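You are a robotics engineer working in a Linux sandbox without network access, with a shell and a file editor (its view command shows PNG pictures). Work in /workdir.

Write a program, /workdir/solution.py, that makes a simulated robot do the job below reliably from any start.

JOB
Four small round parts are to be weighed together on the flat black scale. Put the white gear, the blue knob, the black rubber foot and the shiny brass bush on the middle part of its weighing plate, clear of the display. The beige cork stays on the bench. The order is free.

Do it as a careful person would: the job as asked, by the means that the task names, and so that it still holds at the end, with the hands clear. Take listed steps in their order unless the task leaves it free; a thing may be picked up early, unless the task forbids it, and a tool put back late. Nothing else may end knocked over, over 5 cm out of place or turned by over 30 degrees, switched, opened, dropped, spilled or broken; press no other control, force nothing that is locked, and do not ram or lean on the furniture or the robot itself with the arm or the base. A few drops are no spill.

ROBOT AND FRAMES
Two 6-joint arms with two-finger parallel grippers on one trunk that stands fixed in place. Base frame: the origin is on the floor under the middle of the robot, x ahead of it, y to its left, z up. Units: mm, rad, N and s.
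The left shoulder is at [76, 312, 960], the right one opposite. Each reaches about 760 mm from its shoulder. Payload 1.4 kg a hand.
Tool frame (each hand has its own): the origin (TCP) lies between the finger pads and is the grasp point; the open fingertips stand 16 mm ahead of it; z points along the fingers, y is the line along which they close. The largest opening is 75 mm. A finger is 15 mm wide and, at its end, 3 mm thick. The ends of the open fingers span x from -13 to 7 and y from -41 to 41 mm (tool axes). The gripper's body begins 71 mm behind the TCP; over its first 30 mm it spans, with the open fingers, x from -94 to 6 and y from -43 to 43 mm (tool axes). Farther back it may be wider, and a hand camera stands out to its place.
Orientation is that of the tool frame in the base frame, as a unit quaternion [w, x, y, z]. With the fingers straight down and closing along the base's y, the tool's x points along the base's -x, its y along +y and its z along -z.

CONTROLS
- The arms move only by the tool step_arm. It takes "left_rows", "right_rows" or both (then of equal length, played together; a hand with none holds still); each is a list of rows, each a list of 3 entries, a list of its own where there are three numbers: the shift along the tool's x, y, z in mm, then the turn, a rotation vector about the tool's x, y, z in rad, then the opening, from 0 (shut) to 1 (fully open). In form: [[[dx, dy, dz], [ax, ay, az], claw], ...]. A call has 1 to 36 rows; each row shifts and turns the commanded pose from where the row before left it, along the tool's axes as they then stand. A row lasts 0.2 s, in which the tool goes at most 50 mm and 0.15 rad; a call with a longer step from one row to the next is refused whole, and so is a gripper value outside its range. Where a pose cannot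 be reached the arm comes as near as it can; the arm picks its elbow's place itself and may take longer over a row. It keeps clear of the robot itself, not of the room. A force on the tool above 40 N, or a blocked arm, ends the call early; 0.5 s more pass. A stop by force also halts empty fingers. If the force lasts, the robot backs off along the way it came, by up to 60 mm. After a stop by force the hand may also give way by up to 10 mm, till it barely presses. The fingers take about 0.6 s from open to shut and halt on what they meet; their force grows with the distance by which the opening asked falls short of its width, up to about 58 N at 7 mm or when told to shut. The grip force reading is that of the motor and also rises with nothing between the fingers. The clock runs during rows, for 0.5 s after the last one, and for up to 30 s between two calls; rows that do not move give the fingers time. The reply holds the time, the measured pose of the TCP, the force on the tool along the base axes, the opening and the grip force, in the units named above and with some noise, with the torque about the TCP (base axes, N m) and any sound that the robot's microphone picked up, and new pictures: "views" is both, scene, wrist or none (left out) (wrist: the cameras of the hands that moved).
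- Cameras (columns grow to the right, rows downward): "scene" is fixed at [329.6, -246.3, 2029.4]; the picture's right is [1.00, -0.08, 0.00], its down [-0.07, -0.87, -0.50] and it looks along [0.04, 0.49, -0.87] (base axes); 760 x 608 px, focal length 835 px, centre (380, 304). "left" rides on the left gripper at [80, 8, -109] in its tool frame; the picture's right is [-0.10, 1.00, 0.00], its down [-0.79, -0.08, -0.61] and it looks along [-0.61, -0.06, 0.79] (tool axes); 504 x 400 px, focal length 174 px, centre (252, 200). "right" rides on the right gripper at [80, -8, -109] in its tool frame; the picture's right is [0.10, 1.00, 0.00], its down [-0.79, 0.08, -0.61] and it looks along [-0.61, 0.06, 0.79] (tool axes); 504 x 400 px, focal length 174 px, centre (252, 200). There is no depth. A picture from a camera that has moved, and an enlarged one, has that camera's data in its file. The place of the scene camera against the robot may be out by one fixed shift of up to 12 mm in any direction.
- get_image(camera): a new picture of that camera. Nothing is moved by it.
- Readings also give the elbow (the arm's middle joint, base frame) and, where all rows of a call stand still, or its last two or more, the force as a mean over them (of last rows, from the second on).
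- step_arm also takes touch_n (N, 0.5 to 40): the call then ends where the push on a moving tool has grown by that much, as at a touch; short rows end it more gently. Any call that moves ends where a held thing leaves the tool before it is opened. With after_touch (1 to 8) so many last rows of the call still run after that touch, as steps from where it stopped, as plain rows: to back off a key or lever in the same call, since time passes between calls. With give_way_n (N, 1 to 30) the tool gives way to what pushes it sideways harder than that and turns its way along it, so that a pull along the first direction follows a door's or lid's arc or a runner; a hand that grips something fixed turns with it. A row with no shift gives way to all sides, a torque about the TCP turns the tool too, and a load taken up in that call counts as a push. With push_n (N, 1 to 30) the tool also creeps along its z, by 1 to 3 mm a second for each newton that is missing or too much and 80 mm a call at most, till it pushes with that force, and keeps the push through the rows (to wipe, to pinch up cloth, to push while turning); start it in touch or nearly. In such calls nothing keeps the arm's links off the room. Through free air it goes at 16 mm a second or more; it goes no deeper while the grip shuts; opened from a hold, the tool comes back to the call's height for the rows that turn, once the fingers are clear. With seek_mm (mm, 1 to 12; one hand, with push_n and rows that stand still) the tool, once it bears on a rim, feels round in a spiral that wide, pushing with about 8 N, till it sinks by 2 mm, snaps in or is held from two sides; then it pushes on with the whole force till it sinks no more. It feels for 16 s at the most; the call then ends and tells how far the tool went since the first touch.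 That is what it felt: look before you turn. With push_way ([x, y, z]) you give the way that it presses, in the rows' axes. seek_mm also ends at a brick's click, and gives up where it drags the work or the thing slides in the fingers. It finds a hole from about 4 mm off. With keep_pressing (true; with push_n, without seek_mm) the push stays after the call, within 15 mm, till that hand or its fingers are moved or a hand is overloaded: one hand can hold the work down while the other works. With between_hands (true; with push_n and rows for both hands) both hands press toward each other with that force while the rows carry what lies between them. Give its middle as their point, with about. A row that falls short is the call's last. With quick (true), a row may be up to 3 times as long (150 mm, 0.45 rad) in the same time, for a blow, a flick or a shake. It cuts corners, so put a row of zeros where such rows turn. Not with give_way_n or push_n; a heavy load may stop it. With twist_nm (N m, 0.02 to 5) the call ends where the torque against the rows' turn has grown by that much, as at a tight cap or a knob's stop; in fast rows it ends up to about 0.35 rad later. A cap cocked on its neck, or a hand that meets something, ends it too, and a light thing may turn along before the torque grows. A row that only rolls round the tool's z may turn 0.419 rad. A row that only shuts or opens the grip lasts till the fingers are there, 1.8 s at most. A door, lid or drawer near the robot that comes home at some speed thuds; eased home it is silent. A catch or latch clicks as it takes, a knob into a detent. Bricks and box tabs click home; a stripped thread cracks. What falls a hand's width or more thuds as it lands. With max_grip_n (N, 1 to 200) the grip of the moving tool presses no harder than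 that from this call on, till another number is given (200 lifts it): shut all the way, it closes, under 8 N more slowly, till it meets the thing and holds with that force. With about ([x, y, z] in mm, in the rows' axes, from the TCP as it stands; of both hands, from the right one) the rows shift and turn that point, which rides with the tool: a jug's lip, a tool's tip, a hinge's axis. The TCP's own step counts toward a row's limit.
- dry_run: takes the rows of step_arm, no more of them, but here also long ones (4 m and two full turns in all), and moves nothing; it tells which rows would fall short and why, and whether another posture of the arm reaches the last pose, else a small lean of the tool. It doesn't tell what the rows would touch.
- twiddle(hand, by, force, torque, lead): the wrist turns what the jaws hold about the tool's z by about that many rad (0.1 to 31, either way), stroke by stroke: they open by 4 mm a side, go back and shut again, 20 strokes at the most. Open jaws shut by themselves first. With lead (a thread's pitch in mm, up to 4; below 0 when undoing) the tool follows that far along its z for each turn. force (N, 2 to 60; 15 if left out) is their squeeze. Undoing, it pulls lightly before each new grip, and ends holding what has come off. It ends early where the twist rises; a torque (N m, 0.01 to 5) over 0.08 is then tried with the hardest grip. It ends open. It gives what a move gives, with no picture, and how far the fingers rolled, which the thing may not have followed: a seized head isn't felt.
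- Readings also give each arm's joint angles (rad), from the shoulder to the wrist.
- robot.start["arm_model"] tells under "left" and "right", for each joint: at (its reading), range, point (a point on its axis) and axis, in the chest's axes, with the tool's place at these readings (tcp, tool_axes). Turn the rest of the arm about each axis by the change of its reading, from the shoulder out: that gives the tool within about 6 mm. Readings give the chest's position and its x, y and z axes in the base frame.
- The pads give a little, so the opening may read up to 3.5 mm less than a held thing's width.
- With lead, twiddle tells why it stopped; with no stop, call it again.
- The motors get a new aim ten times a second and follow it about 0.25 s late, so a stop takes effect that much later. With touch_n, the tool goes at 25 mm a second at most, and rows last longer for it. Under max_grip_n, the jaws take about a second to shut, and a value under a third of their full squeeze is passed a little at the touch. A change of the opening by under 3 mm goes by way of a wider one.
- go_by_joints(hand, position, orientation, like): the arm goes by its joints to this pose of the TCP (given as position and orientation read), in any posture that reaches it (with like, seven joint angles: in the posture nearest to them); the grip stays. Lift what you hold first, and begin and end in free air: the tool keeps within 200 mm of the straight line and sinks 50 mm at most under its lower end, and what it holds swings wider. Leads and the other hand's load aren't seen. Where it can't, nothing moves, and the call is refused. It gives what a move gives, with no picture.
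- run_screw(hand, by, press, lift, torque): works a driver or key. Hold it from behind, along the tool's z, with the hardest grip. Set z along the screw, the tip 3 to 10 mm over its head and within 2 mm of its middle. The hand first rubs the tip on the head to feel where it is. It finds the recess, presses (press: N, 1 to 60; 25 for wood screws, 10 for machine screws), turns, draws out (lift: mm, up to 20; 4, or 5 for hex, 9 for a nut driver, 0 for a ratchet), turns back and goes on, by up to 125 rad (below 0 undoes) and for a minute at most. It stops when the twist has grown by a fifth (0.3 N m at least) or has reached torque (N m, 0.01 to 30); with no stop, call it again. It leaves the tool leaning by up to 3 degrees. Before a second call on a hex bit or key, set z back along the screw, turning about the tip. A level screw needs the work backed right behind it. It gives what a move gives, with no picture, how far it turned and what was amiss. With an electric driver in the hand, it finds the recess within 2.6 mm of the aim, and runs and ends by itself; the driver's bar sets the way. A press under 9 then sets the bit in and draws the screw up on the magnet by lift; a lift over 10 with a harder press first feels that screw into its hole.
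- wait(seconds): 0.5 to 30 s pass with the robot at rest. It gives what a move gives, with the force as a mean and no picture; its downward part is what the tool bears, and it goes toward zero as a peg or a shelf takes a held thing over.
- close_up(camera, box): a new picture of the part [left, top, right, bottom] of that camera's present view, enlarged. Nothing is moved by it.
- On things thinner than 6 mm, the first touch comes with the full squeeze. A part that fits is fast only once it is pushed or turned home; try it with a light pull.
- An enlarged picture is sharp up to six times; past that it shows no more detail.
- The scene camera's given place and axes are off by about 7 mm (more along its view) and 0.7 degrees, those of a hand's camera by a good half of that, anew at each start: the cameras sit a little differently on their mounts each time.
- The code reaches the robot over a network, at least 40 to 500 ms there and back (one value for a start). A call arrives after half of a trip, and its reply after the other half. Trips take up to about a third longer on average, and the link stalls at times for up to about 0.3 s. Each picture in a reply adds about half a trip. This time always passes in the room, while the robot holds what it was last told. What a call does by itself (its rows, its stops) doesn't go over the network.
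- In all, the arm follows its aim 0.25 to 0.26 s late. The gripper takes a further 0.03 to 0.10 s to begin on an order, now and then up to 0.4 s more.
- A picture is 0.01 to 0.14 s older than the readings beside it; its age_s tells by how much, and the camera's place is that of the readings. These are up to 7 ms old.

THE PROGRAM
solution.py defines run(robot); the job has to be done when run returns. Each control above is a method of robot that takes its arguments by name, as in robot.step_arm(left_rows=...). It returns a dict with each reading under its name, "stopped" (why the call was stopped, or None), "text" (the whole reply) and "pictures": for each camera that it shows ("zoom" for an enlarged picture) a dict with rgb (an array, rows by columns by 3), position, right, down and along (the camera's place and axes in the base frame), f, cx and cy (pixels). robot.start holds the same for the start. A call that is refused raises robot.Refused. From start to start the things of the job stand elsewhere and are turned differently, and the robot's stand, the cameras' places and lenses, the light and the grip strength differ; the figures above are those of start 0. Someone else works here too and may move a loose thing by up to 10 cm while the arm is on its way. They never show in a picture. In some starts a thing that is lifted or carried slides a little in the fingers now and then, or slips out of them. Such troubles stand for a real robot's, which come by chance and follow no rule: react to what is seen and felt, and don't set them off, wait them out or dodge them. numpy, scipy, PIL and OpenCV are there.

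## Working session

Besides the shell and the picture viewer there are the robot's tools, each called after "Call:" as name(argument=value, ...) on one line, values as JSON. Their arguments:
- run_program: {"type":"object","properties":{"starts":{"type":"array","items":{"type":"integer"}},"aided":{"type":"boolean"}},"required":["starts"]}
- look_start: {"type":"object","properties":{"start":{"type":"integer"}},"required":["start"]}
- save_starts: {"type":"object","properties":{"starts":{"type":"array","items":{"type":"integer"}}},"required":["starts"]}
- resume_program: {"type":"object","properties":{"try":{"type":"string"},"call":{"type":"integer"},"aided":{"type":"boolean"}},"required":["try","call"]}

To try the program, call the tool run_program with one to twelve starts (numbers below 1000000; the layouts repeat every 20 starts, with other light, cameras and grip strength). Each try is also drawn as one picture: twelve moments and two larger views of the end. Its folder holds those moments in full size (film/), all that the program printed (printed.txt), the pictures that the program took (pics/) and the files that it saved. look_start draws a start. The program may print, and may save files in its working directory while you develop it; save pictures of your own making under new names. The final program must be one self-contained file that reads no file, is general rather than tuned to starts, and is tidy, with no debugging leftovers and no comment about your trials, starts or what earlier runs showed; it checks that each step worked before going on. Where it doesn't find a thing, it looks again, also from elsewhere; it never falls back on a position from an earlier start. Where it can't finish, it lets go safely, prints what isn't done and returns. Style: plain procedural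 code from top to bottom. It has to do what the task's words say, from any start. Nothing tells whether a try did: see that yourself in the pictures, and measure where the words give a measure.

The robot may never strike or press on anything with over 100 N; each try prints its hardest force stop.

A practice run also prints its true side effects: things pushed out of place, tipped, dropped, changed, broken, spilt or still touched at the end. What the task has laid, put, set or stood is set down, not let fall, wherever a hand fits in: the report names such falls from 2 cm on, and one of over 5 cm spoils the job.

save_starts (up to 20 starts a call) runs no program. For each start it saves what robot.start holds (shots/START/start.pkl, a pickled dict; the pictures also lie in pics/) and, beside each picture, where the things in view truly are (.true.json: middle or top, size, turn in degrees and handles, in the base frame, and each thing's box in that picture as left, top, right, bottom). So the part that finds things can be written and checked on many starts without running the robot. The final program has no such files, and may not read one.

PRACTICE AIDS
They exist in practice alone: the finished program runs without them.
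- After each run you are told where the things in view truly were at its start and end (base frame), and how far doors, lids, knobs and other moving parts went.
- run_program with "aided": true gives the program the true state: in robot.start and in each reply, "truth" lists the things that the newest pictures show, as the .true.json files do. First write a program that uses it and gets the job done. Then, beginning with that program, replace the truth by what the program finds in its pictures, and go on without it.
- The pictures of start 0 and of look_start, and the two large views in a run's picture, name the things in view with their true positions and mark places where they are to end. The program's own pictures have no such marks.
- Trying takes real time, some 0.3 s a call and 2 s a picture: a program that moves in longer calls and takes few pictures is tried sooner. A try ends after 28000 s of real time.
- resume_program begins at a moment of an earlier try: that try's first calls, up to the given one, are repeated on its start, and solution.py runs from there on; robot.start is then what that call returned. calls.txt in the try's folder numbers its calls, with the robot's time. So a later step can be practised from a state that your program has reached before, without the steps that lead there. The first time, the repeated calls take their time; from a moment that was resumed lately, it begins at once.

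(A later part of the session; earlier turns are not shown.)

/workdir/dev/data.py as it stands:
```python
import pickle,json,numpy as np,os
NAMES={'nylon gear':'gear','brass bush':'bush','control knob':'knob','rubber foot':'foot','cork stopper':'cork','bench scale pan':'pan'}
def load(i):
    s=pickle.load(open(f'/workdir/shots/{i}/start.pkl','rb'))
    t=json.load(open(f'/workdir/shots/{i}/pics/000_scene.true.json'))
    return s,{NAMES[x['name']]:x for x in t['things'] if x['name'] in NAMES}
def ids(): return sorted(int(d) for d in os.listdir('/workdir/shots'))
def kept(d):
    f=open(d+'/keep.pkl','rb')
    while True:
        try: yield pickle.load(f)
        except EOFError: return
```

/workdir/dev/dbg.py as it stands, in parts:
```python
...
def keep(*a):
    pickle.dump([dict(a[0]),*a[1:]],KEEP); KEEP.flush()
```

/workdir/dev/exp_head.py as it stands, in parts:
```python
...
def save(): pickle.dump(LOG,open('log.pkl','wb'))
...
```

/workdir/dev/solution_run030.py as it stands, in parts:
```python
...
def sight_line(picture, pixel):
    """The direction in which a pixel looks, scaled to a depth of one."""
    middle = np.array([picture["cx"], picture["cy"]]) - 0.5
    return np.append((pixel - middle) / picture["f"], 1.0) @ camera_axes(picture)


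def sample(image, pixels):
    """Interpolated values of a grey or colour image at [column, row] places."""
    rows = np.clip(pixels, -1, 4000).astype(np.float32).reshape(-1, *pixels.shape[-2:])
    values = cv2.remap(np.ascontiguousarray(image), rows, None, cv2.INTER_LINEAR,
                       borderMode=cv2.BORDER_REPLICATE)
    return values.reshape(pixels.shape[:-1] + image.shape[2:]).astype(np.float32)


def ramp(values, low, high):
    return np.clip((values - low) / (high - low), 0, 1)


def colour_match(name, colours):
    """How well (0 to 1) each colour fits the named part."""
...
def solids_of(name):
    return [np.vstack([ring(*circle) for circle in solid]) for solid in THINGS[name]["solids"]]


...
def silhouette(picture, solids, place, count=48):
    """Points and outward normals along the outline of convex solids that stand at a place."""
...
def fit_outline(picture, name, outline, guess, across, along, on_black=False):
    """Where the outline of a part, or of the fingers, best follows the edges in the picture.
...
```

Call:
run_program(starts=[140,141,142,143,144,145,146,147,148,149])

```text
start 140: the program ran to its end; ended at 349 s after 190 calls; force stops 0; side effects: none; picture: runs/031_start140/film.png
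truly, at the start (base frame, mm): nylon gear middle [510.0, 442.0, 926.0], turned 119.0 degrees; bench scale pan top [578.0, 277.0, 938.0], turned -90.0 degrees; brass bush middle [343.0, 137.0, 929.0], turned 43.0 degrees; control knob middle [667.0, 499.0, 929.0], turned -158.0 degrees; rubber foot middle [372.0, 228.0, 927.0], turned 135.0 degrees; printer door middle [186.0, 743.0, 1170.0], turned to 0.0 degrees (shut 0.0, open 115.0); printer start button middle [310.0, 746.0, 967.0], slid to -0.0 (shut 0.0, open 3.0); build plate middle [180.0, 951.0, 1018.0], slid to -0.0 (shut 0.0, open 200.0); filament printer middle [219.0, 940.0, 1171.0], turned 0.0 degrees; bench scale tare button middle [474.0, 222.0, 939.0], slid to -0.0 (shut 0.0, open 2.0)
truly, at the end (base frame, mm): nylon gear middle [555.0, 257.0, 944.0], turned 92.0 degrees; bench scale pan top [578.0, 277.0, 938.0], turned -90.0 degrees; brass bush middle [618.0, 246.0, 947.0], turned 82.0 degrees; control knob middle [549.0, 308.0, 947.0], turned 172.0 degrees; rubber foot middle [605.0, 298.0, 945.0], turned 149.0 degrees; bench scale tare button middle [474.0, 222.0, 939.0], slid to -0.0 (shut 0.0, open 2.0); bench scale middle [560.0, 277.0, 929.0], turned -90.0 degrees; cork stopper middle [600.0, 97.0, 931.0], turned -90.0 degrees
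truly, parts that move: printer door turns from 0 (shut) to 115 (open) degrees: 0 at the start, 0 to 0 on the way, 0 at the end; printer start button slides from 0 (shut) to 3 (open) mm: -0 at the start, -0 to -0 on the way, -0 at the end; build plate slides from 0 (shut) to 200 (open) mm: -0 at the start, -0 to -0 on the way, -0 at the end; bench scale tare button slides from 0 (shut) to 2 (open) mm: -0 at the start, -0 to -0 on the way, -0 at the end; printer heater dial turns from 0 (shut) to 90 (open) degrees: 0 at the start, 0 to 0 on the way, 0 at the end
The gear is 28 mm within the middle of the plate.
The knob is 25 mm within the middle of the plate.
The foot is 29 mm within the middle of the plate.
The bush is 23 mm within the middle of the plate.

start 141: the program ran to its end; ended at 331 s after 163 calls; force stops 0; side effects: none; picture: runs/031_start141/film.png
truly, at the start (base frame, mm): nylon gear middle [395.0, 205.0, 926.0], turned -90.0 degrees; bench scale pan top [578.0, -18.0, 938.0], turned -90.0 degrees; brass bush middle [429.0, -183.0, 929.0], turned 174.0 degrees; control knob middle [613.0, 119.0, 929.0], turned -153.0 degrees; rubber foot middle [492.0, 149.0, 927.0], turned 23.0 degrees; bench scale middle [560.0, -18.0, 929.0], turned -90.0 degrees; bench scale tare button middle [474.0, -73.0, 939.0], slid to -0.0 (shut 0.0, open 2.0)
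truly, at the end (base frame, mm): nylon gear middle [557.0, -44.0, 944.0], turned -109.0 degrees; bench scale pan top [578.0, -18.0, 938.0], turned -90.0 degrees; brass bush middle [614.0, -53.0, 947.0], turned -180.0 degrees; control knob middle [611.0, 11.0, 947.0], turned -148.0 degrees; rubber foot middle [545.0, 14.0, 945.0], turned -2.0 degrees; bench scale tare button middle [474.0, -73.0, 939.0], slid to -0.0 (shut 0.0, open 2.0); cork stopper middle [600.0, -198.0, 931.0], turned -90.0 degrees; bench scale middle [560.0, -18.0, 929.0], turned -90.0 degrees
truly, parts that move: bench scale tare button slides from 0 (shut) to 2 (open) mm: -0 at the start, -0 to -0 on the way, -0 at the end
The gear is 26 mm within the middle of the plate.
The knob is 23 mm within the middle of the plate.
The foot is 21 mm within the middle of the plate.
The bush is 26 mm within the middle of the plate.

start 142: the program ran to its end; ended at 347 s after 182 calls; force stops 0; side effects: none; picture: runs/031_start142/film.png
truly, at the start (base frame, mm): nylon gear middle [492.0, 127.0, 926.0], turned -8.0 degrees; bench scale pan top [578.0, -7.0, 938.0], turned -90.0 degrees; brass bush middle [343.0, -165.0, 929.0], turned 135.0 degrees; control knob middle [768.0, 194.0, 929.0], turned 73.0 degrees; rubber foot middle [384.0, 138.0, 927.0], turned 16.0 degrees; bench scale tare button middle [474.0, -62.0, 939.0], slid to -0.0 (shut 0.0, open 2.0); bench scale middle [560.0, -7.0, 929.0], turned -90.0 degrees
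truly, at the end (base frame, mm): nylon gear middle [611.0, 18.0, 944.0], turned -12.0 degrees; bench scale pan top [578.0, -7.0, 938.0], turned -90.0 degrees; brass bush middle [611.0, -37.0, 947.0], turned 149.0 degrees; control knob middle [554.0, -36.0, 947.0], turned 46.0 degrees; rubber foot middle [545.0, 29.0, 945.0], turned 14.0 degrees; bench scale tare button middle [474.0, -62.0, 939.0], slid to -0.0 (shut 0.0, open 2.0); cork stopper middle [600.0, -187.0, 931.0], turned -90.0 degrees; bench scale middle [560.0, -7.0, 929.0], turned -90.0 degrees
truly, parts that move: bench scale tare button slides from 0 (shut) to 2 (open) mm: -0 at the start, -0 to -0 on the way, -0 at the end; front case latch turns from 0 (shut) to 80 (open) degrees: 0 at the start, 0 to 0 on the way, 0 at the end
The gear is 19 mm within the middle of the plate.
The knob is 25 mm within the middle of the plate.
The foot is 17 mm within the middle of the plate.
The bush is 28 mm within the middle of the plate.

start 143: the program ran to its end; ended at 285 s after 158 calls; force stops 0; side effects: none; picture: runs/031_start143/film.png
truly, at the start (base frame, mm): nylon gear middle [577.0, 406.0, 926.0], turned 113.0 degrees; bench scale pan top [578.0, 175.0, 938.0], turned -90.0 degrees; brass bush middle [422.0, 175.0, 929.0], turned -39.0 degrees; control knob middle [660.0, 336.0, 929.0], turned -96.0 degrees; rubber foot middle [415.0, 282.0, 927.0], turned 98.0 degrees; bench scale tare button middle [474.0, 120.0, 939.0], slid to -0.0 (shut 0.0, open 2.0); bench scale middle [560.0, 175.0, 929.0], turned -90.0 degrees; printer start button middle [310.0, 646.0, 967.0], slid to -0.0 (shut 0.0, open 3.0); printer door middle [186.0, 643.0, 1170.0], turned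 to 0.0 degrees (shut 0.0, open 115.0); cork stopper middle [600.0, -5.0, 931.0], turned -90.0 degrees
truly, at the end (base frame, mm): nylon gear middle [563.0, 199.0, 944.0], turned 88.0 degrees; bench scale pan top [578.0, 175.0, 938.0], turned -90.0 degrees; brass bush middle [542.0, 145.0, 947.0], turned -54.0 degrees; control knob middle [604.0, 151.0, 947.0], turned -115.0 degrees; rubber foot middle [616.0, 208.0, 945.0], turned 76.0 degrees; bench scale tare button middle [474.0, 120.0, 939.0], slid to -0.0 (shut 0.0, open 2.0); bench scale middle [560.0, 175.0, 929.0], turned -90.0 degrees; printer start button middle [310.0, 646.0, 967.0], slid to -0.0 (shut 0.0, open 3.0); printer door middle [186.0, 643.0, 1170.0], turned to 0.0 degrees (shut 0.0, open 115.0)
truly, parts that move: bench scale tare button slides from 0 (shut) to 2 (open) mm: -0 at the start, -0 to -0 on the way, -0 at the end; printer start button slides from 0 (shut) to 3 (open) mm: -0 at the start, -0 to -0 on the way, -0 at the end; printer door turns from 0 (shut) to 115 (open) degrees: 0 at the start, 0 to 0 on the way, 0 at the end
The gear is 29 mm within the middle of the plate.
The knob is 29 mm within the middle of the plate.
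The foot is 16 mm within the middle of the plate.
The bush is 23 mm within the middle of the plate.

start 144: the program ran to its end; ended at 295 s after 148 calls; force stops 0; side effects: none; picture: runs/031_start144/film.png
truly, at the start (base frame, mm): nylon gear middle [402.0, 457.0, 926.0], turned 1.0 degrees; bench scale pan top [609.0, 230.0, 938.0], turned -90.0 degrees; brass bush middle [375.0, 102.0, 929.0], turned 145.0 degrees; control knob middle [634.0, 387.0, 929.0], turned -78.0 degrees; rubber foot middle [568.0, 369.0, 927.0], turned -93.0 degrees; printer heater dial middle [50.0, 741.0, 956.0], turned to 0.0 degrees (shut 0.0, open 90.0); printer door middle [186.0, 743.0, 1170.0], turned to 0.0 degrees (shut 0.0, open 115.0); printer start button middle [310.0, 746.0, 967.0], slid to -0.0 (shut 0.0, open 3.0); build plate middle [180.0, 951.0, 1018.0], slid to -0.0 (shut 0.0, open 200.0); filament printer middle [219.0, 940.0, 1171.0], turned 0.0 degrees
truly, at the end (base frame, mm): nylon gear middle [589.0, 256.0, 944.0], turned -28.0 degrees; bench scale pan top [609.0, 230.0, 938.0], turned -90.0 degrees; brass bush middle [649.0, 259.0, 947.0], turned 176.0 degrees; control knob middle [642.0, 207.0, 947.0], turned -96.0 degrees; rubber foot middle [579.0, 199.0, 945.0], turned -67.0 degrees; bench scale tare button middle [505.0, 175.0, 939.0], slid to -0.0 (shut 0.0, open 2.0); bench scale middle [591.0, 230.0, 929.0], turned -90.0 degrees
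truly, parts that move: printer heater dial turns from 0 (shut) to 90 (open) degrees: 0 at the start, 0 to 0 on the way, 0 at the end; printer door turns from 0 (shut) to 115 (open) degrees: 0 at the start, 0 to 0 on the way, 0 at the end; printer start button slides from 0 (shut) to 3 (open) mm: -0 at the start, -0 to -0 on the way, -0 at the end; build plate slides from 0 (shut) to 200 (open) mm: -0 at the start, -0 to -0 on the way, -0 at the end; bench scale tare button slides from 0 (shut) to 2 (open) mm: -0 at the start, -0 to -0 on the way, -0 at the end
The gear is 26 mm within the middle of the plate.
The knob is 21 mm within the middle of the plate.
The foot is 23 mm within the middle of the plate.
The bush is 22 mm within the middle of the plate.

start 145: the program ran to its end; ended at 366 s after 181 calls; force stops 0; side effects: none; picture: runs/031_start145/film.png
truly, at the start (base frame, mm): nylon gear middle [561.0, 431.0, 926.0], turned -30.0 degrees; bench scale pan top [578.0, 284.0, 938.0], turned -90.0 degrees; brass bush middle [366.0, 122.0, 929.0], turned 153.0 degrees; control knob middle [713.0, 432.0, 929.0], turned -63.0 degrees; rubber foot middle [511.0, 423.0, 927.0], turned 91.0 degrees; printer door middle [186.0, 743.0, 1170.0], turned to 0.0 degrees (shut 0.0, open 115.0); printer start button middle [310.0, 746.0, 967.0], slid to -0.0 (shut 0.0, open 3.0); build plate middle [180.0, 951.0, 1018.0], slid to -0.0 (shut 0.0, open 200.0); filament printer middle [219.0, 940.0, 1171.0], turned 0.0 degrees
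truly, at the end (base frame, mm): nylon gear middle [556.0, 312.0, 944.0], turned -30.0 degrees; bench scale pan top [578.0, 284.0, 938.0], turned -90.0 degrees; brass bush middle [548.0, 251.0, 947.0], turned 176.0 degrees; control knob middle [611.0, 258.0, 947.0], turned -31.0 degrees; rubber foot middle [613.0, 318.0, 945.0], turned 93.0 degrees; bench scale tare button middle [474.0, 229.0, 939.0], slid to -0.0 (shut 0.0, open 2.0); bench scale middle [560.0, 284.0, 929.0], turned -90.0 degrees; cork stopper middle [600.0, 104.0, 931.0], turned -90.0 degrees
truly, parts that move: printer door turns from 0 (shut) to 115 (open) degrees: 0 at the start, 0 to 0 on the way, 0 at the end; printer start button slides from 0 (shut) to 3 (open) mm: -0 at the start, -0 to -0 on the way, -0 at the end; build plate slides from 0 (shut) to 200 (open) mm: -0 at the start, -0 to -0 on the way, -0 at the end; bench scale tare button slides from 0 (shut) to 2 (open) mm: -0 at the start, -0 to -0 on the way, -0 at the end
The gear is 25 mm within the middle of the plate.
The knob is 22 mm within the middle of the plate.
The foot is 20 mm within the middle of the plate.
The bush is 27 mm within the middle of the plate.

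start 146: the program ran to its end; ended at 300 s after 150 calls; force stops 0; side effects: none; picture: runs/031_start146/film.png
truly, at the start (base frame, mm): nylon gear middle [526.0, 377.0, 926.0], turned -169.0 degrees; bench scale pan top [530.0, 130.0, 938.0], turned -90.0 degrees; brass bush middle [348.0, 139.0, 929.0], turned -6.0 degrees; control knob middle [590.0, 333.0, 929.0], turned -129.0 degrees; rubber foot middle [396.0, 284.0, 927.0], turned 95.0 degrees; printer heater dial middle [50.0, 641.0, 956.0], turned to 0.0 degrees (shut 0.0, open 90.0); printer door middle [186.0, 643.0, 1170.0], turned to 0.0 degrees (shut 0.0, open 115.0); printer start button middle [310.0, 646.0, 967.0], slid to -0.0 (shut 0.0, open 3.0); build plate middle [180.0, 851.0, 1018.0], slid to -0.0 (shut 0.0, open 200.0); filament printer middle [219.0, 840.0, 1171.0], turned 0.0 degrees
truly, at the end (base frame, mm): nylon gear middle [502.0, 158.0, 944.0], turned 148.0 degrees; bench scale pan top [530.0, 130.0, 938.0], turned -90.0 degrees; brass bush middle [572.0, 161.0, 947.0], turned -5.0 degrees; control knob middle [560.0, 113.0, 947.0], turned -139.0 degrees; rubber foot middle [497.0, 103.0, 945.0], turned 72.0 degrees; bench scale tare button middle [426.0, 75.0, 939.0], slid to -0.0 (shut 0.0, open 2.0); bench scale middle [512.0, 130.0, 929.0], turned -90.0 degrees; printer start button middle [310.0, 646.0, 967.0], slid to -0.0 (shut 0.0, open 3.0); printer door middle [186.0, 643.0, 1170.0], turned to 0.0 degrees (shut 0.0, open 115.0); printer heater dial middle [50.0, 641.0, 956.0], turned to 0.0 degrees (shut 0.0, open 90.0); cork stopper middle [552.0, -50.0, 931.0], turned -90.0 degrees
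truly, parts that move: printer heater dial turns from 0 (shut) to 90 (open) degrees: 0 at the start, 0 to 0 on the way, 0 at the end; printer door turns from 0 (shut) to 115 (open) degrees: 0 at the start, 0 to 0 on the way, 0 at the end; printer start button slides from 0 (shut) to 3 (open) mm: -0 at the start, -0 to -0 on the way, -0 at the end; build plate slides from 0 (shut) to 200 (open) mm: -0 at the start, -0 to -0 on the way, -0 at the end; bench scale tare button slides from 0 (shut) to 2 (open) mm: -0 at the start, -0 to -0 on the way, -0 at the end
The gear is 22 mm within the middle of the plate.
The knob is 24 mm within the middle of the plate.
The foot is 23 mm within the middle of the plate.
The bush is 20 mm within the middle of the plate.

start 147: the program ran to its end; ended at 293 s after 156 calls; force stops 0; side effects: none; picture: runs/031_start147/film.png
truly, at the start (base frame, mm): nylon gear middle [410.0, 244.0, 926.0], turned -121.0 degrees; bench scale pan top [578.0, 8.0, 938.0], turned -90.0 degrees; brass bush middle [376.0, 110.0, 929.0], turned -72.0 degrees; control knob middle [650.0, 272.0, 929.0], turned -59.0 degrees; rubber foot middle [452.0, 139.0, 927.0], turned -1.0 degrees; printer start button middle [310.0, 646.0, 967.0], slid to -0.0 (shut 0.0, open 3.0); printer door middle [186.0, 643.0, 1170.0], turned to 0.0 degrees (shut 0.0, open 115.0); bench scale tare button middle [474.0, -47.0, 939.0], slid to -0.0 (shut 0.0, open 2.0); bench scale middle [560.0, 8.0, 929.0], turned -90.0 degrees; printer heater dial middle [50.0, 641.0, 956.0], turned to 0.0 degrees (shut 0.0, open 90.0)
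truly, at the end (base frame, mm): nylon gear middle [610.0, 35.0, 944.0], turned -136.0 degrees; bench scale pan top [578.0, 8.0, 938.0], turned -90.0 degrees; brass bush middle [607.0, -14.0, 947.0], turned -81.0 degrees; control knob middle [551.0, -20.0, 947.0], turned -90.0 degrees; rubber foot middle [549.0, 38.0, 945.0], turned -6.0 degrees; bench scale tare button middle [474.0, -47.0, 939.0], slid to -0.0 (shut 0.0, open 2.0); printer start button middle [310.0, 646.0, 967.0], slid to -0.0 (shut 0.0, open 3.0); printer door middle [186.0, 643.0, 1170.0], turned to 0.0 degrees (shut 0.0, open 115.0); cork stopper middle [600.0, -172.0, 931.0], turned -90.0 degrees; printer heater dial middle [50.0, 641.0, 956.0], turned to 0.0 degrees (shut 0.0, open 90.0); bench scale middle [560.0, 8.0, 929.0], turned -90.0 degrees
truly, parts that move: printer start button slides from 0 (shut) to 3 (open) mm: -0 at the start, -0 to -0 on the way, -0 at the end; printer door turns from 0 (shut) to 115 (open) degrees: 0 at the start, 0 to 0 on the way, 0 at the end; bench scale tare button slides from 0 (shut) to 2 (open) mm: -0 at the start, -0 to -0 on the way, -0 at the end; printer heater dial turns from 0 (shut) to 90 (open) degrees: 0 at the start, 0 to 0 on the way, 0 at the end; front case latch turns from 0 (shut) to 80 (open) degrees: 0 at the start, 0 to 0 on the way, 0 at the end
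The gear is 20 mm within the middle of the plate.
The knob is 25 mm within the middle of the plate.
The foot is 24 mm within the middle of the plate.
The bush is 33 mm within the middle of the plate.

start 148: the program ran to its end; ended at 318 s after 149 calls; force stops 0; side effects: none; picture: runs/031_start148/film.png
truly, at the start (base frame, mm): nylon gear middle [526.0, 256.0, 926.0], turned -103.0 degrees; bench scale pan top [578.0, -50.0, 938.0], turned -90.0 degrees; brass bush middle [513.0, -162.0, 929.0], turned -81.0 degrees; control knob middle [636.0, 269.0, 929.0], turned 178.0 degrees; rubber foot middle [519.0, 126.0, 927.0], turned -26.0 degrees; bench scale tare button middle [474.0, -105.0, 939.0], slid to -0.0 (shut 0.0, open 2.0); cork stopper middle [600.0, -230.0, 931.0], turned -90.0 degrees; bench scale middle [560.0, -50.0, 929.0], turned -90.0 degrees
truly, at the end (base frame, mm): nylon gear middle [607.0, -22.0, 944.0], turned -127.0 degrees; bench scale pan top [578.0, -50.0, 938.0], turned -90.0 degrees; brass bush middle [616.0, -85.0, 947.0], turned -151.0 degrees; control knob middle [552.0, -76.0, 947.0], turned 143.0 degrees; rubber foot middle [548.0, -20.0, 945.0], turned -38.0 degrees; bench scale tare button middle [474.0, -105.0, 939.0], slid to -0.0 (shut 0.0, open 2.0); cork stopper middle [600.0, -230.0, 931.0], turned -90.0 degrees; bench scale middle [560.0, -50.0, 929.0], turned -90.0 degrees
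truly, parts that move: bench scale tare button slides from 0 (shut) to 2 (open) mm: -0 at the start, -0 to -0 on the way, -0 at the end; printer door turns from 0 (shut) to 115 (open) degrees: 0 at the start, 0 to 0 on the way, 0 at the end
The gear is 22 mm within the middle of the plate.
The knob is 27 mm within the middle of the plate.
The foot is 23 mm within the middle of the plate.
The bush is 23 mm within the middle of the plate.

start 149: the program ran to its end; ended at 386 s after 200 calls; force stops 0; side effects: none; picture: runs/031_start149/film.png
truly, at the start (base frame, mm): nylon gear middle [513.0, 208.0, 926.0], turned -80.0 degrees; bench scale pan top [578.0, -15.0, 938.0], turned -90.0 degrees; brass bush middle [451.0, -156.0, 929.0], turned -7.0 degrees; control knob middle [725.0, 229.0, 929.0], turned 100.0 degrees; rubber foot middle [412.0, 24.0, 927.0], turned 109.0 degrees; bench scale tare button middle [474.0, -70.0, 939.0], slid to -0.0 (shut 0.0, open 2.0); bench scale middle [560.0, -15.0, 929.0], turned -90.0 degrees
truly, at the end (base frame, mm): nylon gear middle [608.0, 10.0, 944.0], turned -112.0 degrees; bench scale pan top [578.0, -15.0, 938.0], turned -90.0 degrees; brass bush middle [612.0, -47.0, 947.0], turned -5.0 degrees; control knob middle [551.0, 18.0, 947.0], turned 75.0 degrees; rubber foot middle [554.0, -38.0, 945.0], turned 109.0 degrees; bench scale tare button middle [474.0, -70.0, 939.0], slid to -0.0 (shut 0.0, open 2.0); cork stopper middle [600.0, -195.0, 931.0], turned -90.0 degrees; bench scale middle [560.0, -15.0, 929.0], turned -90.0 degrees
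truly, parts that move: bench scale tare button slides from 0 (shut) to 2 (open) mm: -0 at the start, -0 to -0 on the way, -0 at the end
The gear doesn't show where it did from higher up.
The gear is 23 mm within the middle of the plate.
The knob is 22 mm within the middle of the plate.
The foot is 30 mm within the middle of the plate.
The bush is 29 mm within the middle of the plate.
```

```bash
cd /workdir && python - <<'E'
import numpy as np
R=dict(gear=19,bush=9,knob=16,foot=15.5)
d={140:((578,277),(555,257),(618,246),(549,308),(605,298)),
141:((578,-18),(557,-44),(614,-53),(611,11),(545,14)),
142:((578,-7),(611,18),(611,-37),(554,-36),(545,29)),
143:((578,175),(563,199),(542,145),(604,151),(616,208)),
144:((609,230),(589,256),(649,259),(642,207),(579,199)),
145:((578,284),(556,312),(548,251),(611,258),(613,318)),
146:((530,130),(502,158),(572,161),(560,113),(497,103)),
147:((578,8),(610,35),(607,-14),(551,-20),(549,38)),
148:((578,-50),(607,-22),(616,-85),(552,-76),(548,-20)),
149:((578,-15),(608,10),(612,-47),(551,18),(554,-38))}
for s,(p,*q) in d.items():
    print(s,{n:70-r-np.abs(np.subtract(a,p)).max() for (n,r),a in zip(R.items(),q)}.values())
E
ls runs/031_start149/pics | grep png | tr '\n' ' '; echo; sed -n 1,60p runs/031_start149/calls.txt | cut -c1-110
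```

```text
140 dict_values([np.int64(28), np.int64(21), np.int64(23), np.float64(27.5)])
141 dict_values([np.int64(25), np.int64(25), np.int64(21), np.float64(21.5)])
142 dict_values([np.int64(18), np.int64(28), np.int64(25), np.float64(18.5)])
143 dict_values([np.int64(27), np.int64(25), np.int64(28), np.float64(16.5)])
144 dict_values([np.int64(25), np.int64(21), np.int64(21), np.float64(23.5)])
145 dict_values([np.int64(23), np.int64(28), np.int64(21), np.float64(19.5)])
146 dict_values([np.int64(23), np.int64(19), np.int64(24), np.float64(21.5)])
147 dict_values([np.int64(19), np.int64(32), np.int64(26), np.float64(24.5)])
148 dict_values([np.int64(22), np.int64(23), np.int64(28), np.float64(24.5)])
149 dict_values([np.int64(21), np.int64(27), np.int64(21), np.float64(30.5)])
000_left.png 000_right.png 000_scene.png 004_scene.png 005_scene.png 006_zoom.png 009_zoom.png 011_zoom.png 014_scene.png 015_zoom.png 018_zoom.png 024_zoom.png 028_zoom.png 032_scene.png 033_zoom.png 036_zoom.png 038_zoom.png 041_scene.png 042_zoom.png 045_zoom.png 051_zoom.png 055_zoom.png 063_scene.png 084_scene.png 085_zoom.png 088_zoom.png 094_zoom.png 097_zoom.png 104_scene.png 125_scene.png 126_zoom.png 128_zoom.png 134_zoom.png 137_zoom.png 146_scene.png 166_scene.png 167_zoom.png 169_zoom.png 173_zoom.png 176_zoom.png 196_scene.png 197_zoom.png 199_zoom.png 204_zoom.png 208_zoom.png 213_scene.png 234_scene.png 235_zoom.png 
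1 2.8 s step_arm
2 5.8 s step_arm
3 5.9 s get_image
4 6.1 s get_image
5 8.2 s close_up
6 12.2 s step_arm
7 12.4 s close_up
8 15.3 s step_arm
9 15.5 s close_up
10 19.8 s step_arm
11 19.9 s get_image
12 21.9 s close_up
13 26.7 s step_arm
14 26.8 s close_up
15 28.8 s step_arm
16 31.5 s step_arm
17 33.5 s step_arm
18 35.2 s step_arm
19 35.3 s close_up
20 37.3 s step_arm
21 38.9 s step_arm
22 39.0 s close_up
23 42.0 s step_arm
24 46.0 s step_arm
25 46.2 s get_image
26 48.2 s close_up
27 52.2 s step_arm
28 52.4 s close_up
29 55.8 s step_arm
30 55.9 s close_up
31 60.0 s step_arm
32 60.1 s get_image
33 62.0 s close_up
34 66.7 s step_arm
35 66.8 s close_up
36 68.8 s step_arm
37 71.4 s step_arm
38 73.4 s step_arm
39 75.0 s step_arm
40 75.2 s close_up
41 77.3 s step_arm
42 78.9 s step_arm
43 79.0 s close_up
44 80.8 s step_arm
45 82.4 s step_arm
46 84.6 s step_arm
47 86.9 s step_arm
48 92.4 s step_arm
49 92.5 s get_image
50 94.4 s step_arm
51 96.0 s step_arm
52 97.6 s step_arm
53 99.3 s step_arm
54 100.9 s step_arm
55 102.5 s step_arm
56 104.2 s step_arm
57 105.8 s step_arm
58 107.4 s step_arm
59 109.0 s step_arm
60 110.7 s step_arm
```

View /workdir/runs/031_start149/film.png

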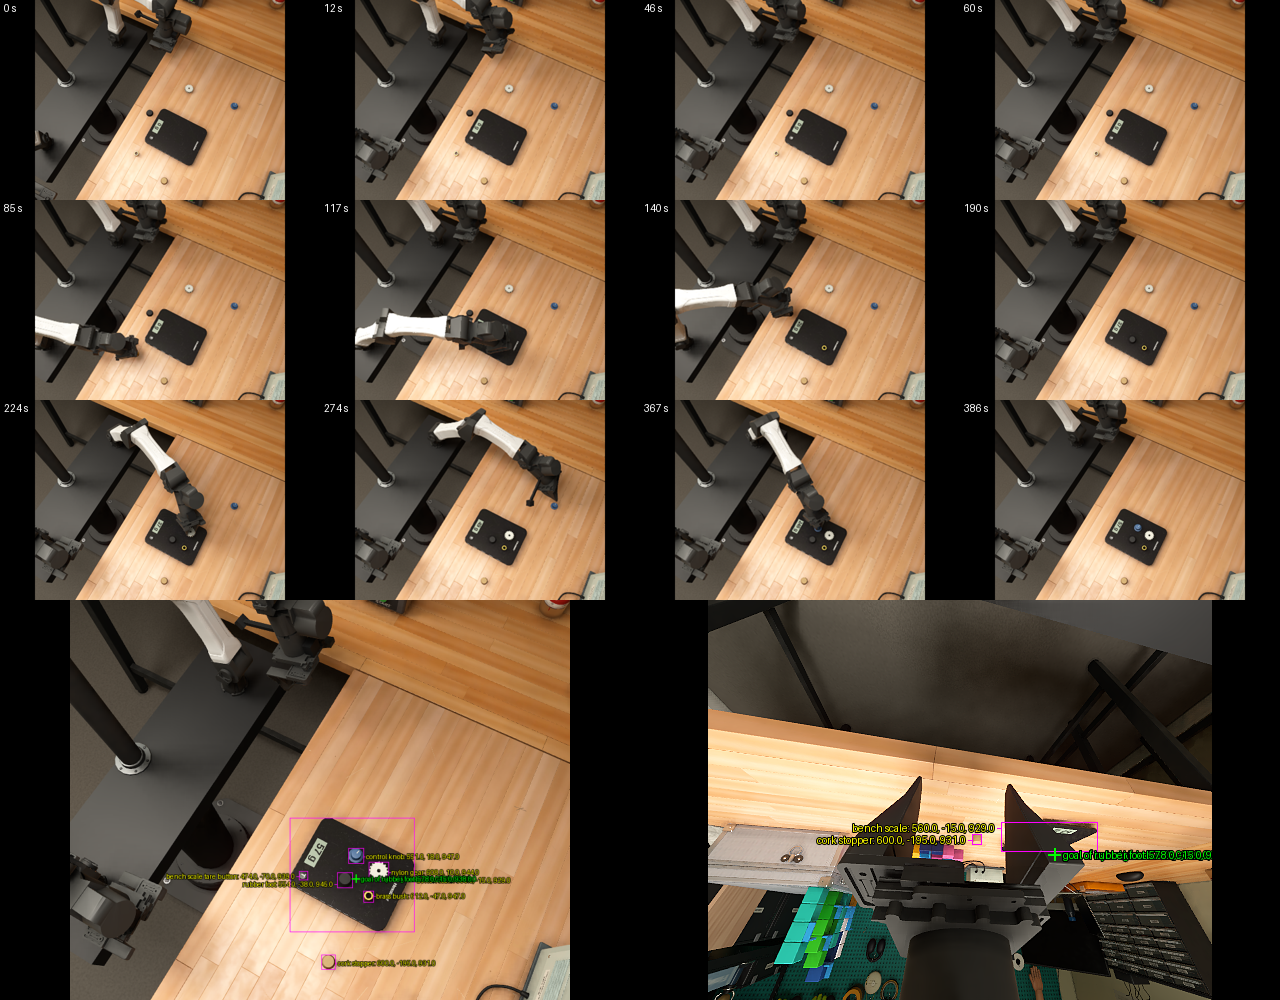

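```bash
cd /workdir && python - <<'E'
from PIL import Image, ImageDraw
n=['018','024','028','128','134','137']
W=Image.new('RGB',(1260,668))
for i,k in enumerate(n):
    im=Image.open(f'runs/031_start149/pics/{k}_zoom.png').convert('RGB').resize((420,334))
    ImageDraw.Draw(im).text((4,4),k,fill=(0,0,255))
    W.paste(im,(i%3*420,i//3*334))
W.save('dev/v149.png')
E
grep -hv "within the middle" runs/030_start*/printed.txt runs/031_start*/printed.txt; cmp solution.py runs/031_start149/solution.py && echo same
```

```text
The gear doesn't show where it did from higher up.
same
```

View /workdir/dev/v149.png

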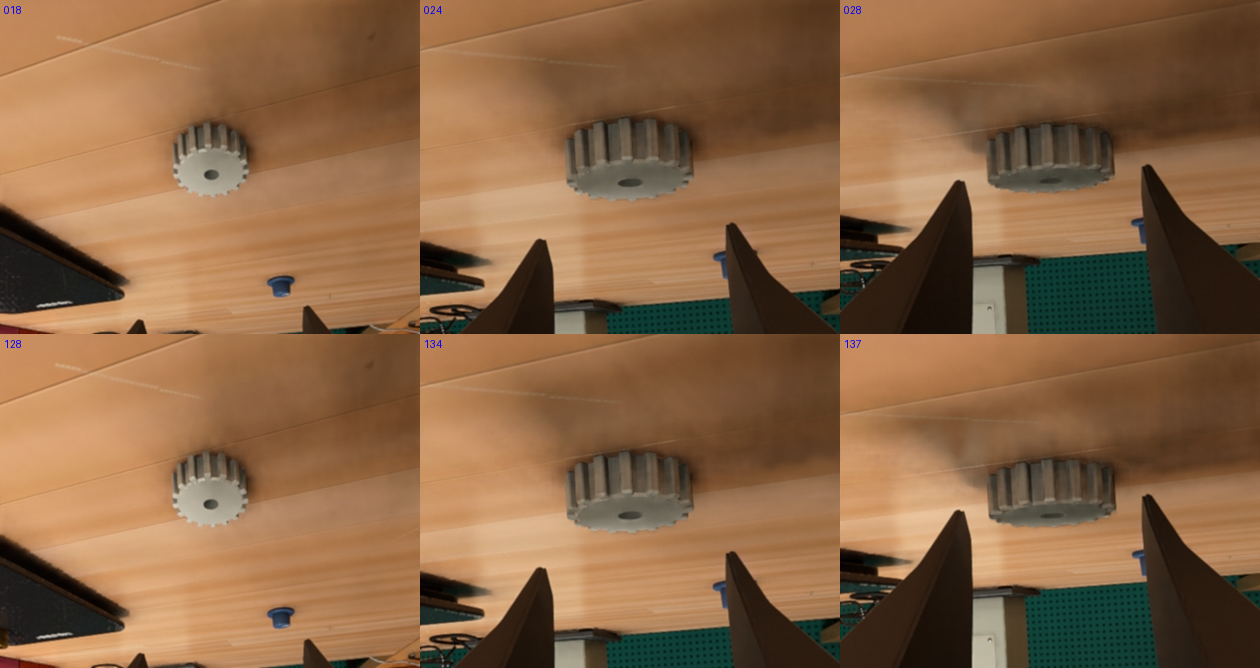

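```bash
cd /workdir && cat runs/031_start149/pics/028_zoom.json; echo; cat dev/tlook.py | head -60; cat dev/tcol.py | head -40; nproc; ls runs | wc -l
```

```text
{"position": [378.3, 242.9, 959.1], "right": [0.2593, 0.9633, 0.0684], "down": [0.1095, -0.0996, 0.9889], "along": [0.9596, -0.249, -0.1312], "f": 571.4, "cx": 270.0, "cy": 288.5, "age_s": 0.021}
import sys,os,glob,time; sys.path.insert(0,'/workdir/dev'); sys.path.insert(0,'/workdir')
os.chdir('/tmp')
import solution as S, numpy as np, cv2
from data import kept
from multiprocessing import Pool
def one(d):
    out=[];prev=None
    notes=[]
    S.note=lambda *a: notes.append(a[0])
    for i,k in enumerate(k for k in kept(d) if k[1]=='look'):
        pic,_,name,guess,across,along,place,support=k[:8]
        so=S.solids_of(name); t=time.process_time()
        p,s=S.fit_outline(pic,S.THINGS[name]['tints'],lambda at:S.silhouette(pic,so,at),guess,across,along,0.1)
        v=p-np.array(pic['position']); el=np.degrees(np.arcsin(-v[2]/np.linalg.norm(v))); v/=np.linalg.norm(v)
        if across>20: out.append([d[-12:],i,name,[]])
        else: out[-1][3].append(((place-prev[0])@v,(p-prev[1])@v,s,el,float(notes[-1].split()[1])))
        prev=(place,p)
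    return out
if __name__=='__main__':
    R=sum(Pool(8).map(one,sorted(sum([glob.glob('/workdir/runs/'+g) for g in sys.argv[1:]],[]))),[])
    for n in S.PARTS:
        for r in R:
            if r[2]==n and len(r[3])==2 and not('91' in r[0] and r[1]>6): print(r[0],r[1],n,' | '.join('old %5.1f new %5.1f sup %.2f el %2.0f st %5.2f'%x for x in r[3]))
import sys,glob,os; sys.path.insert(0,'/workdir/dev'); sys.path.insert(0,'/workdir'); os.chdir('/tmp')
import cv2,numpy as np, solution as S, pickle
from data import kept
D={}
def inner(pic,name,place,so=None):
    p,n=S.silhouette(pic,so or S.solids_of(name),place); c=p.mean(0)
    return S.sample(pic['rgb'],np.vstack([c+k*(p-c) for k in (0.4,0.75)])), S.sample(pic['rgb'],c+1.5*(p-c))
for d in sorted(glob.glob('/workdir/runs/01[678]_*')):
    for k in kept(d):
        if k[1]=='look' and k[7]>0.8:
            i,o=inner(k[0],k[2],k[6]); D.setdefault(('hand',k[2]),[]).append(i); D.setdefault(('hand','wood'),[]).append(o)
        if k[1]=='plate' and '018' in d: last=k
    if '018' in d:
        for s,n,p in S.fits_on_plate(last[0],last[2]):
            i,o=inner(last[0],n,p); D.setdefault(('plate',n),[]).append(i); D.setdefault(('plate','bg'),[]).append(o)
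pickle.dump(D,open('/tmp/col.pkl','wb'))
np.set_printoptions(precision=2)
for key in sorted(D):
    f=np.array([[np.median((c[:,0]-c[:,2])/(c[:,0]+c[:,2]+20)),np.median(c[:,1]),np.median((c[:,1]-c[:,2])/(c[:,1]+c[:,2]+20))] for c in D[key]])
    print(key,len(f),'rb',np.percentile(f[:,0],[0,50,100]),'g',np.percentile(f[:,1],[0,50,100]),'gb',np.percentile(f[:,2],[0,50,100]))
2
142
```

```bash
cd /workdir && cat dev/data.py | head -50; cat > dev/t149.py <<'E'
import sys,json; sys.path.insert(0,'/workdir')
import numpy as np, solution as S
from PIL import Image
def load(p):
    d=json.load(open(p+'.json')); d['rgb']=np.array(Image.open(p+'.png').convert('RGB')); return d
for k,px,w in (('024',(209,159),128),('028',(211,158),128),('134',(210,158),127),('137',(212,158),129)):
    pic=load(f'/workdir/runs/031_start149/pics/{k}_zoom'); z=pic['rgb'].shape[1]/420
    depth=pic['f']*38/(w*z)
    g=np.array(pic['position'])+depth*S.sight_line(pic,np.array(px)*z)-6*S.UP
    so=S.solids_of('gear')
    for j in range(3):
        gg=g+np.random.RandomState(j).randn(3)*2
        p,s=S.fit_outline(pic,'gear',lambda at:S.silhouette(pic,so,at),gg,15,12)
        pts,n=S.silhouette(pic,so,p); inner=0.6*pts+0.4*pts.mean(0)
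        c=S.sample(pic['rgb'],inner); wm=(c[:,0]-c[:,2])/(c[:,0]+c[:,2]+20)
        o=S.sample(pic['rgb'],pts+12*n); wo=(o[:,0]-o[:,2])/(o[:,0]+o[:,2]+20)
        print(k,p.round(1),round(float(s),2),'match',S.colour_match('gear',c).mean().round(2),'warm',np.percentile(wm,[10,50,90]).round(2),'green',np.percentile(c[:,1],[10,50,90]).round(),'wood',np.percentile(wo,[10,50,90]).round(2))
E
python dev/t149.py
```

```text
import pickle,json,numpy as np,os
NAMES={'nylon gear':'gear','brass bush':'bush','control knob':'knob','rubber foot':'foot','cork stopper':'cork','bench scale pan':'pan'}
def load(i):
    s=pickle.load(open(f'/workdir/shots/{i}/start.pkl','rb'))
    t=json.load(open(f'/workdir/shots/{i}/pics/000_scene.true.json'))
    return s,{NAMES[x['name']]:x for x in t['things'] if x['name'] in NAMES}
def ids(): return sorted(int(d) for d in os.listdir('/workdir/shots'))
def kept(d):
    f=open(d+'/keep.pkl','rb')
    while True:
        try: yield pickle.load(f)
        except EOFError: return
024 [511.9 206.  911. ] 0.9 match 0.6 warm [0.09 0.12 0.2 ] green [ 55.  82. 100.] wood [0.28 0.34 0.39]
024 [512.2 205.9 910.8] 0.9 match 0.6 warm [0.09 0.12 0.2 ] green [ 55.  82. 101.] wood [0.28 0.34 0.39]
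024 [512.2 205.9 910.8] 0.9 match 0.6 warm [0.09 0.12 0.2 ] green [ 55.  82. 101.] wood [0.28 0.34 0.39]
028 [513.1 205.6 910.6] 0.67 match 0.42 warm [0.09 0.13 0.18] green [47. 67. 83.] wood [0.26 0.32 0.37]
028 [512.3 205.6 910.5] 0.64 match 0.42 warm [0.09 0.13 0.19] green [48. 68. 80.] wood [0.26 0.32 0.37]
028 [513.8 205.6 910.1] 0.66 match 0.43 warm [0.09 0.13 0.18] green [50. 66. 83.] wood [0.26 0.32 0.36]
134 [512.  205.5 910.5] 0.9 match 0.59 warm [0.09 0.13 0.19] green [ 55.  84. 106.] wood [0.27 0.34 0.39]
134 [512.  205.5 910.6] 0.9 match 0.6 warm [0.09 0.13 0.19] green [ 58.  84. 107.] wood [0.27 0.34 0.39]
134 [512.  205.5 910.6] 0.91 match 0.59 warm [0.09 0.13 0.19] green [ 58.  84. 106.] wood [0.27 0.34 0.39]
137 [513.  205.4 910.3] 0.92 match 0.51 warm [0.09 0.15 0.19] green [54. 74. 94.] wood [0.25 0.33 0.37]
137 [513.1 205.4 910.3] 0.92 match 0.51 warm [0.09 0.15 0.19] green [55. 74. 94.] wood [0.25 0.33 0.37]
137 [512.9 205.5 910.4] 0.92 match 0.51 warm [0.09 0.15 0.19] green [54. 74. 94.] wood [0.25 0.33 0.37]
```

```bash
cd /workdir && cat dev/final.sh dev/mk.sh; grep -n "keep(" dev/p*.py; ls runs/*/keep.pkl | wc -l; ls -d runs/02*_* | tr '\n' ' '
```

```text
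cd /workdir; cat dev/p0_head.py dev/p1_motion.py dev/p2_fit.py dev/p3_scene.py dev/p4_hand.py dev/p4b_survey.py dev/p5_plan.py dev/p6_do.py | grep -v -E '^\s*(note|trace|keep)\(' > solution.py
cd /workdir; cat dev/p0_head.py dev/dbg.py dev/p1_motion.py dev/p2_fit.py dev/p3_scene.py dev/p4_hand.py dev/p4b_survey.py dev/p5_plan.py dev/p6_do.py > solution.py
dev/p4_hand.py:70:    keep(picture, "look", part["name"], guess, across, along, best["place"] - mount, best["support"], best["solids"])
dev/p4b_survey.py:22:        keep(picture, "scene", camera)
dev/p4b_survey.py:30:            keep(plate, "plate", scale, {}, {})
100
runs/020_start104 runs/020_start107 runs/020_start110 runs/020_start21 runs/021_start1 runs/021_start10 runs/021_start4 runs/021_start6 runs/021_start7 runs/021_start8 runs/022_start1 runs/022_start10 runs/022_start18 runs/022_start3 runs/022_start4 runs/022_start6 runs/022_start7 runs/022_start8 runs/023_start112 runs/023_start113 runs/023_start114 runs/023_start115 runs/023_start116 runs/023_start117 runs/023_start118 runs/023_start119 runs/024_start20 runs/024_start23 runs/024_start28 runs/024_start34 runs/024_start46 runs/024_start51 runs/025_start10 runs/025_start17 runs/025_start23 runs/025_start34 runs/025_start4 runs/025_start8 runs/026_start10 runs/026_start17 runs/026_start23 runs/026_start4 runs/026_start8 runs/027_start40 runs/027_start41 runs/027_start47 runs/027_start53 runs/028_start40 runs/028_start41 runs/028_start47 runs/029_start120 runs/029_start121 runs/029_start122 runs/029_start123 runs/029_start124 runs/029_start125 runs/029_start126 runs/029_start127 runs/029_start128 runs/029_start129 
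```

```bash
cd /workdir && cat > dev/tcol2.py <<'E'
import sys,glob,os; sys.path.insert(0,'/workdir/dev'); sys.path.insert(0,'/workdir'); os.chdir('/tmp')
import cv2,numpy as np, solution as S, pickle
from data import kept
rows=[]
for d in sorted(glob.glob('/workdir/runs/0[12]*_*')):
    if not os.path.exists(d+'/keep.pkl') or int(d.split('/')[-1][:3])<16: continue
    for k in kept(d):
        if k[1]=='look' and k[7]>0.7:
            pic,name,place=k[0],k[2],k[6]
            p,n=S.silhouette(pic,S.solids_of(name),place)
            c=S.sample(pic['rgb'],0.6*p+0.4*p.mean(0))
            wm=(c[:,0]-c[:,2])/(c[:,0]+c[:,2]+20)
            rows.append((d[-12:],name,k[4],S.colour_match(name,c).mean(),np.median(c[:,1]),np.median(wm),np.percentile(pic['rgb'][...,0],80),k[7],c))
pickle.dump(rows,open('/tmp/col2.pkl','wb'))
np.set_printoptions(precision=2,suppress=True)
for name in S.PARTS:
  for near in (0,1):
    r=[x for x in rows if x[1]==name and (x[2]<20)==near]
    a=np.array([x[3:8] for x in r],float)
    print(name,'near' if near else 'far',len(r),'match',np.percentile(a[:,0],[0,2,10,50]),'green',np.percentile(a[:,1],[0,2,10,50,90,100]),'warm',np.percentile(a[:,2],[0,50,90,100]),'rel',np.percentile(a[:,1]/a[:,3],[0,2,50,98,100]))
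E
python dev/tcol2.py
```

```text
gear far 139 match [0.02 0.57 0.86 0.98] green [ 71.    72.38 135.8  169.5  203.2  224.5 ] warm [-0.17  0.03  0.05  0.09] rel [0.37 0.37 0.81 0.99 1.05]
gear near 428 match [0.52 0.68 0.79 0.94] green [ 67.5   77.5   86.35 115.75 147.   200.5 ] warm [-0.02  0.05  0.07  0.14] rel [0.35 0.39 0.57 0.81 1.01]
knob far 207 match [0.09 0.2  0.82 0.97] green [23.  32.  41.9 62.5 80.5 94. ] warm [-0.4  -0.33 -0.26  0.27] rel [0.1  0.14 0.3  0.39 0.4 ]
knob near 461 match [0.29 0.76 0.9  1.  ] green [29.  31.  36.  48.  67.  89.5] warm [-0.4  -0.27 -0.2   0.26] rel [0.13 0.17 0.24 0.37 0.4 ]
foot far 113 match [0.64 0.83 0.96 1.  ] green [21.  23.  24.2 30.5 38.  49. ] warm [-0.04  0.04  0.07  0.11] rel [0.11 0.11 0.14 0.2  0.21]
foot near 282 match [0.61 0.74 0.96 1.  ] green [12.  13.  16.5 21.  28.  41.5] warm [-0.02  0.05  0.09  0.14] rel [0.06 0.07 0.11 0.18 0.19]
bush far 143 match [0.36 0.44 0.94 1.  ] green [ 23.    40.84  59.    75.5  105.8  144.  ] warm [0.45 0.66 0.68 0.71] rel [0.11 0.18 0.34 0.54 0.56]
bush near 427 match [0.79 0.97 1.   1.  ] green [ 37.    47.78  60.    75.   100.2  147.5 ] warm [0.42 0.66 0.68 0.72] rel [0.17 0.23 0.36 0.49 0.6 ]
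```

```bash
cd /workdir && cat > dev/tcol3.py <<'E'
import sys; sys.path.insert(0,'/workdir')
import numpy as np, pickle, solution as S
rows=pickle.load(open('/tmp/col2.pkl','rb'))
def m(c,g,w):
    r,gr,b=c.T; wm=(r-b)/(r+b+20)
    return S.ramp((S.ramp(abs(wm),*w)*S.ramp(gr,*g)).mean(),0.2,0.55)
for g,w in (((45,80),(0.2,0.13)),((40,65),(0.2,0.13)),((38,60),(0.22,0.15)),((35,55),(0.22,0.15))):
    out=[]
    for gain in ([1,1,1],[0.8,0.8,0.8],[0.85,0.8,0.75],[0.7,0.66,0.62]):
        v=np.array([m(x[8]*gain,g,w) for x in rows if x[1]=='gear' and x[2]<20]); out.append(int((v<0.7).sum()))
    f=np.array([m(x[8],g,w) for x in rows if x[1]=='foot' and x[2]>20])
    print(g,w,'gear rejected of 428',out,'foot taken for gear of',len(f),int((f>0.6).sum()),int((f>0.33).sum()))
E
python dev/tcol3.py; sed -n 1,200p dev/p4_hand.py | sed -n 52,80p; grep -n "colour_match" dev/p*.py
```

```text
(45, 80) (0.2, 0.13) gear rejected of 428 [0, 8, 20, 90] foot taken for gear of 113 0 0
(40, 65) (0.2, 0.13) gear rejected of 428 [0, 0, 3, 21] foot taken for gear of 113 0 2
(38, 60) (0.22, 0.15) gear rejected of 428 [0, 0, 1, 7] foot taken for gear of 113 2 2
(35, 55) (0.22, 0.15) gear rejected of 428 [0, 0, 0, 0] foot taken for gear of 113 3 6
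    """The part with its place, in terms of the arm's readings, found anew; None if it isn't near there.

    It keeps its solids unless one of the other rests fits far better.
    """
    mount = arm["axes"] @ arm["mount"]
    guess = part["place"] - mount
    picture = hand_close_up(robot, arm, guess + 8 * UP, 2 * across + 70.0)

    def fit(solids):
        place, support = fit_outline(picture, part["name"], lambda at: silhouette(picture, solids, at),
                                     guess, across, along, part["on_black"])
        return dict(part, place=place + mount, solids=solids, support=support)

    best = fit(part["solids"])
    if best["support"] < 0.8:
        better = [other for other in map(fit, other_rests) if other["support"] > best["support"] + 0.1]
        best = max([best, *better], key=lambda other: other["support"])
    note("look", part["name"], round(best["support"], 2), best["solids"] is not part["solids"], best["place"], best["place"] - part["place"])
    keep(picture, "look", part["name"], guess, across, along, best["place"] - mount, best["support"], best["solids"])
    return best if best["support"] > (0.33 if part["by_scale"] else 0.6) else None

dev/p2_fit.py:32:def colour_match(name, colours):
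dev/p2_fit.py:99:        match, stretch = colour_match(name, picture["rgb"]), 0.1
dev/p3_scene.py:234:        scores = alone * cv2.GaussianBlur(new * colour_match(name, now), (0, 0), THINGS[name]["radius"] / 4)
```

```bash
cd /workdir && cp solution.py dev/solution_run031.py && cat dev/tstray.py | head -50; timeout 500 python dev/tstray.py '02[1256]_*' 2>&1 | tail -30 > /tmp/stray_old.txt; tail -12 /tmp/stray_old.txt | cut -c1-200
```

```text
import sys,glob,os; sys.path.insert(0,'/workdir/dev'); sys.path.insert(0,'/workdir'); os.chdir('/tmp')
import cv2,numpy as np, solution as S
from data import kept
S.STRAY=0
for s in (1,7,8,6,10,4):
    L=list(kept(f'/workdir/runs/021_start{s}')); K={k[1]:k for k in L}
    pic=K['after'][0]; tr=K['after'][2]; sc=S.find_scale(pic); off=S.from_plate(sc,np.array([18,0,0]))-tr['pan']
    F=S.fits_on_bench(pic,sc)+S.fits_on_plate(K['afterplate'][0],sc); T=S.best_fits(F)
    e=lambda n,p: '%.0f'%np.linalg.norm((p-off-tr[n])[:2]) if n in tr else '?'
    print(s,{n:e(n,p) for n,p in T.items()},[(n,'%.2f'%x,e(n,p)) for x,n,p in S.stray_fits(pic,L[0][0],sc,T)])
for d in sorted(glob.glob('/workdir/runs/018_*')):
    L=list(kept(d)); K={k[1]:k for k in L}; sc=K['plate'][2]
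    T=S.best_fits(S.fits_on_plate(K['plate'][0],sc))
    for n in S.PARTS: S.THINGS['x'+n]=S.THINGS[n]
    print(d[-3:],[(n,'%.2f'%x,S.on_plate(sc,p)[:2].round()) for x,n,p in sorted(S.stray_fits(K['scene'][0],L[0][0],sc,{'x'+n:p for n,p in T.items()}),key=lambda f:f[1]) if x>0.1])
Traceback (most recent call last):
  File "/workdir/dev/tstray.py", line 8, in <module>
    F=S.fits_on_bench(pic,sc)+S.fits_on_plate(K['afterplate'][0],sc); T=S.best_fits(F)
                                                                        ^^^^^^^^^^^
AttributeError: module 'solution' has no attribute 'best_fits'. Did you mean: 'best_grips'?
```

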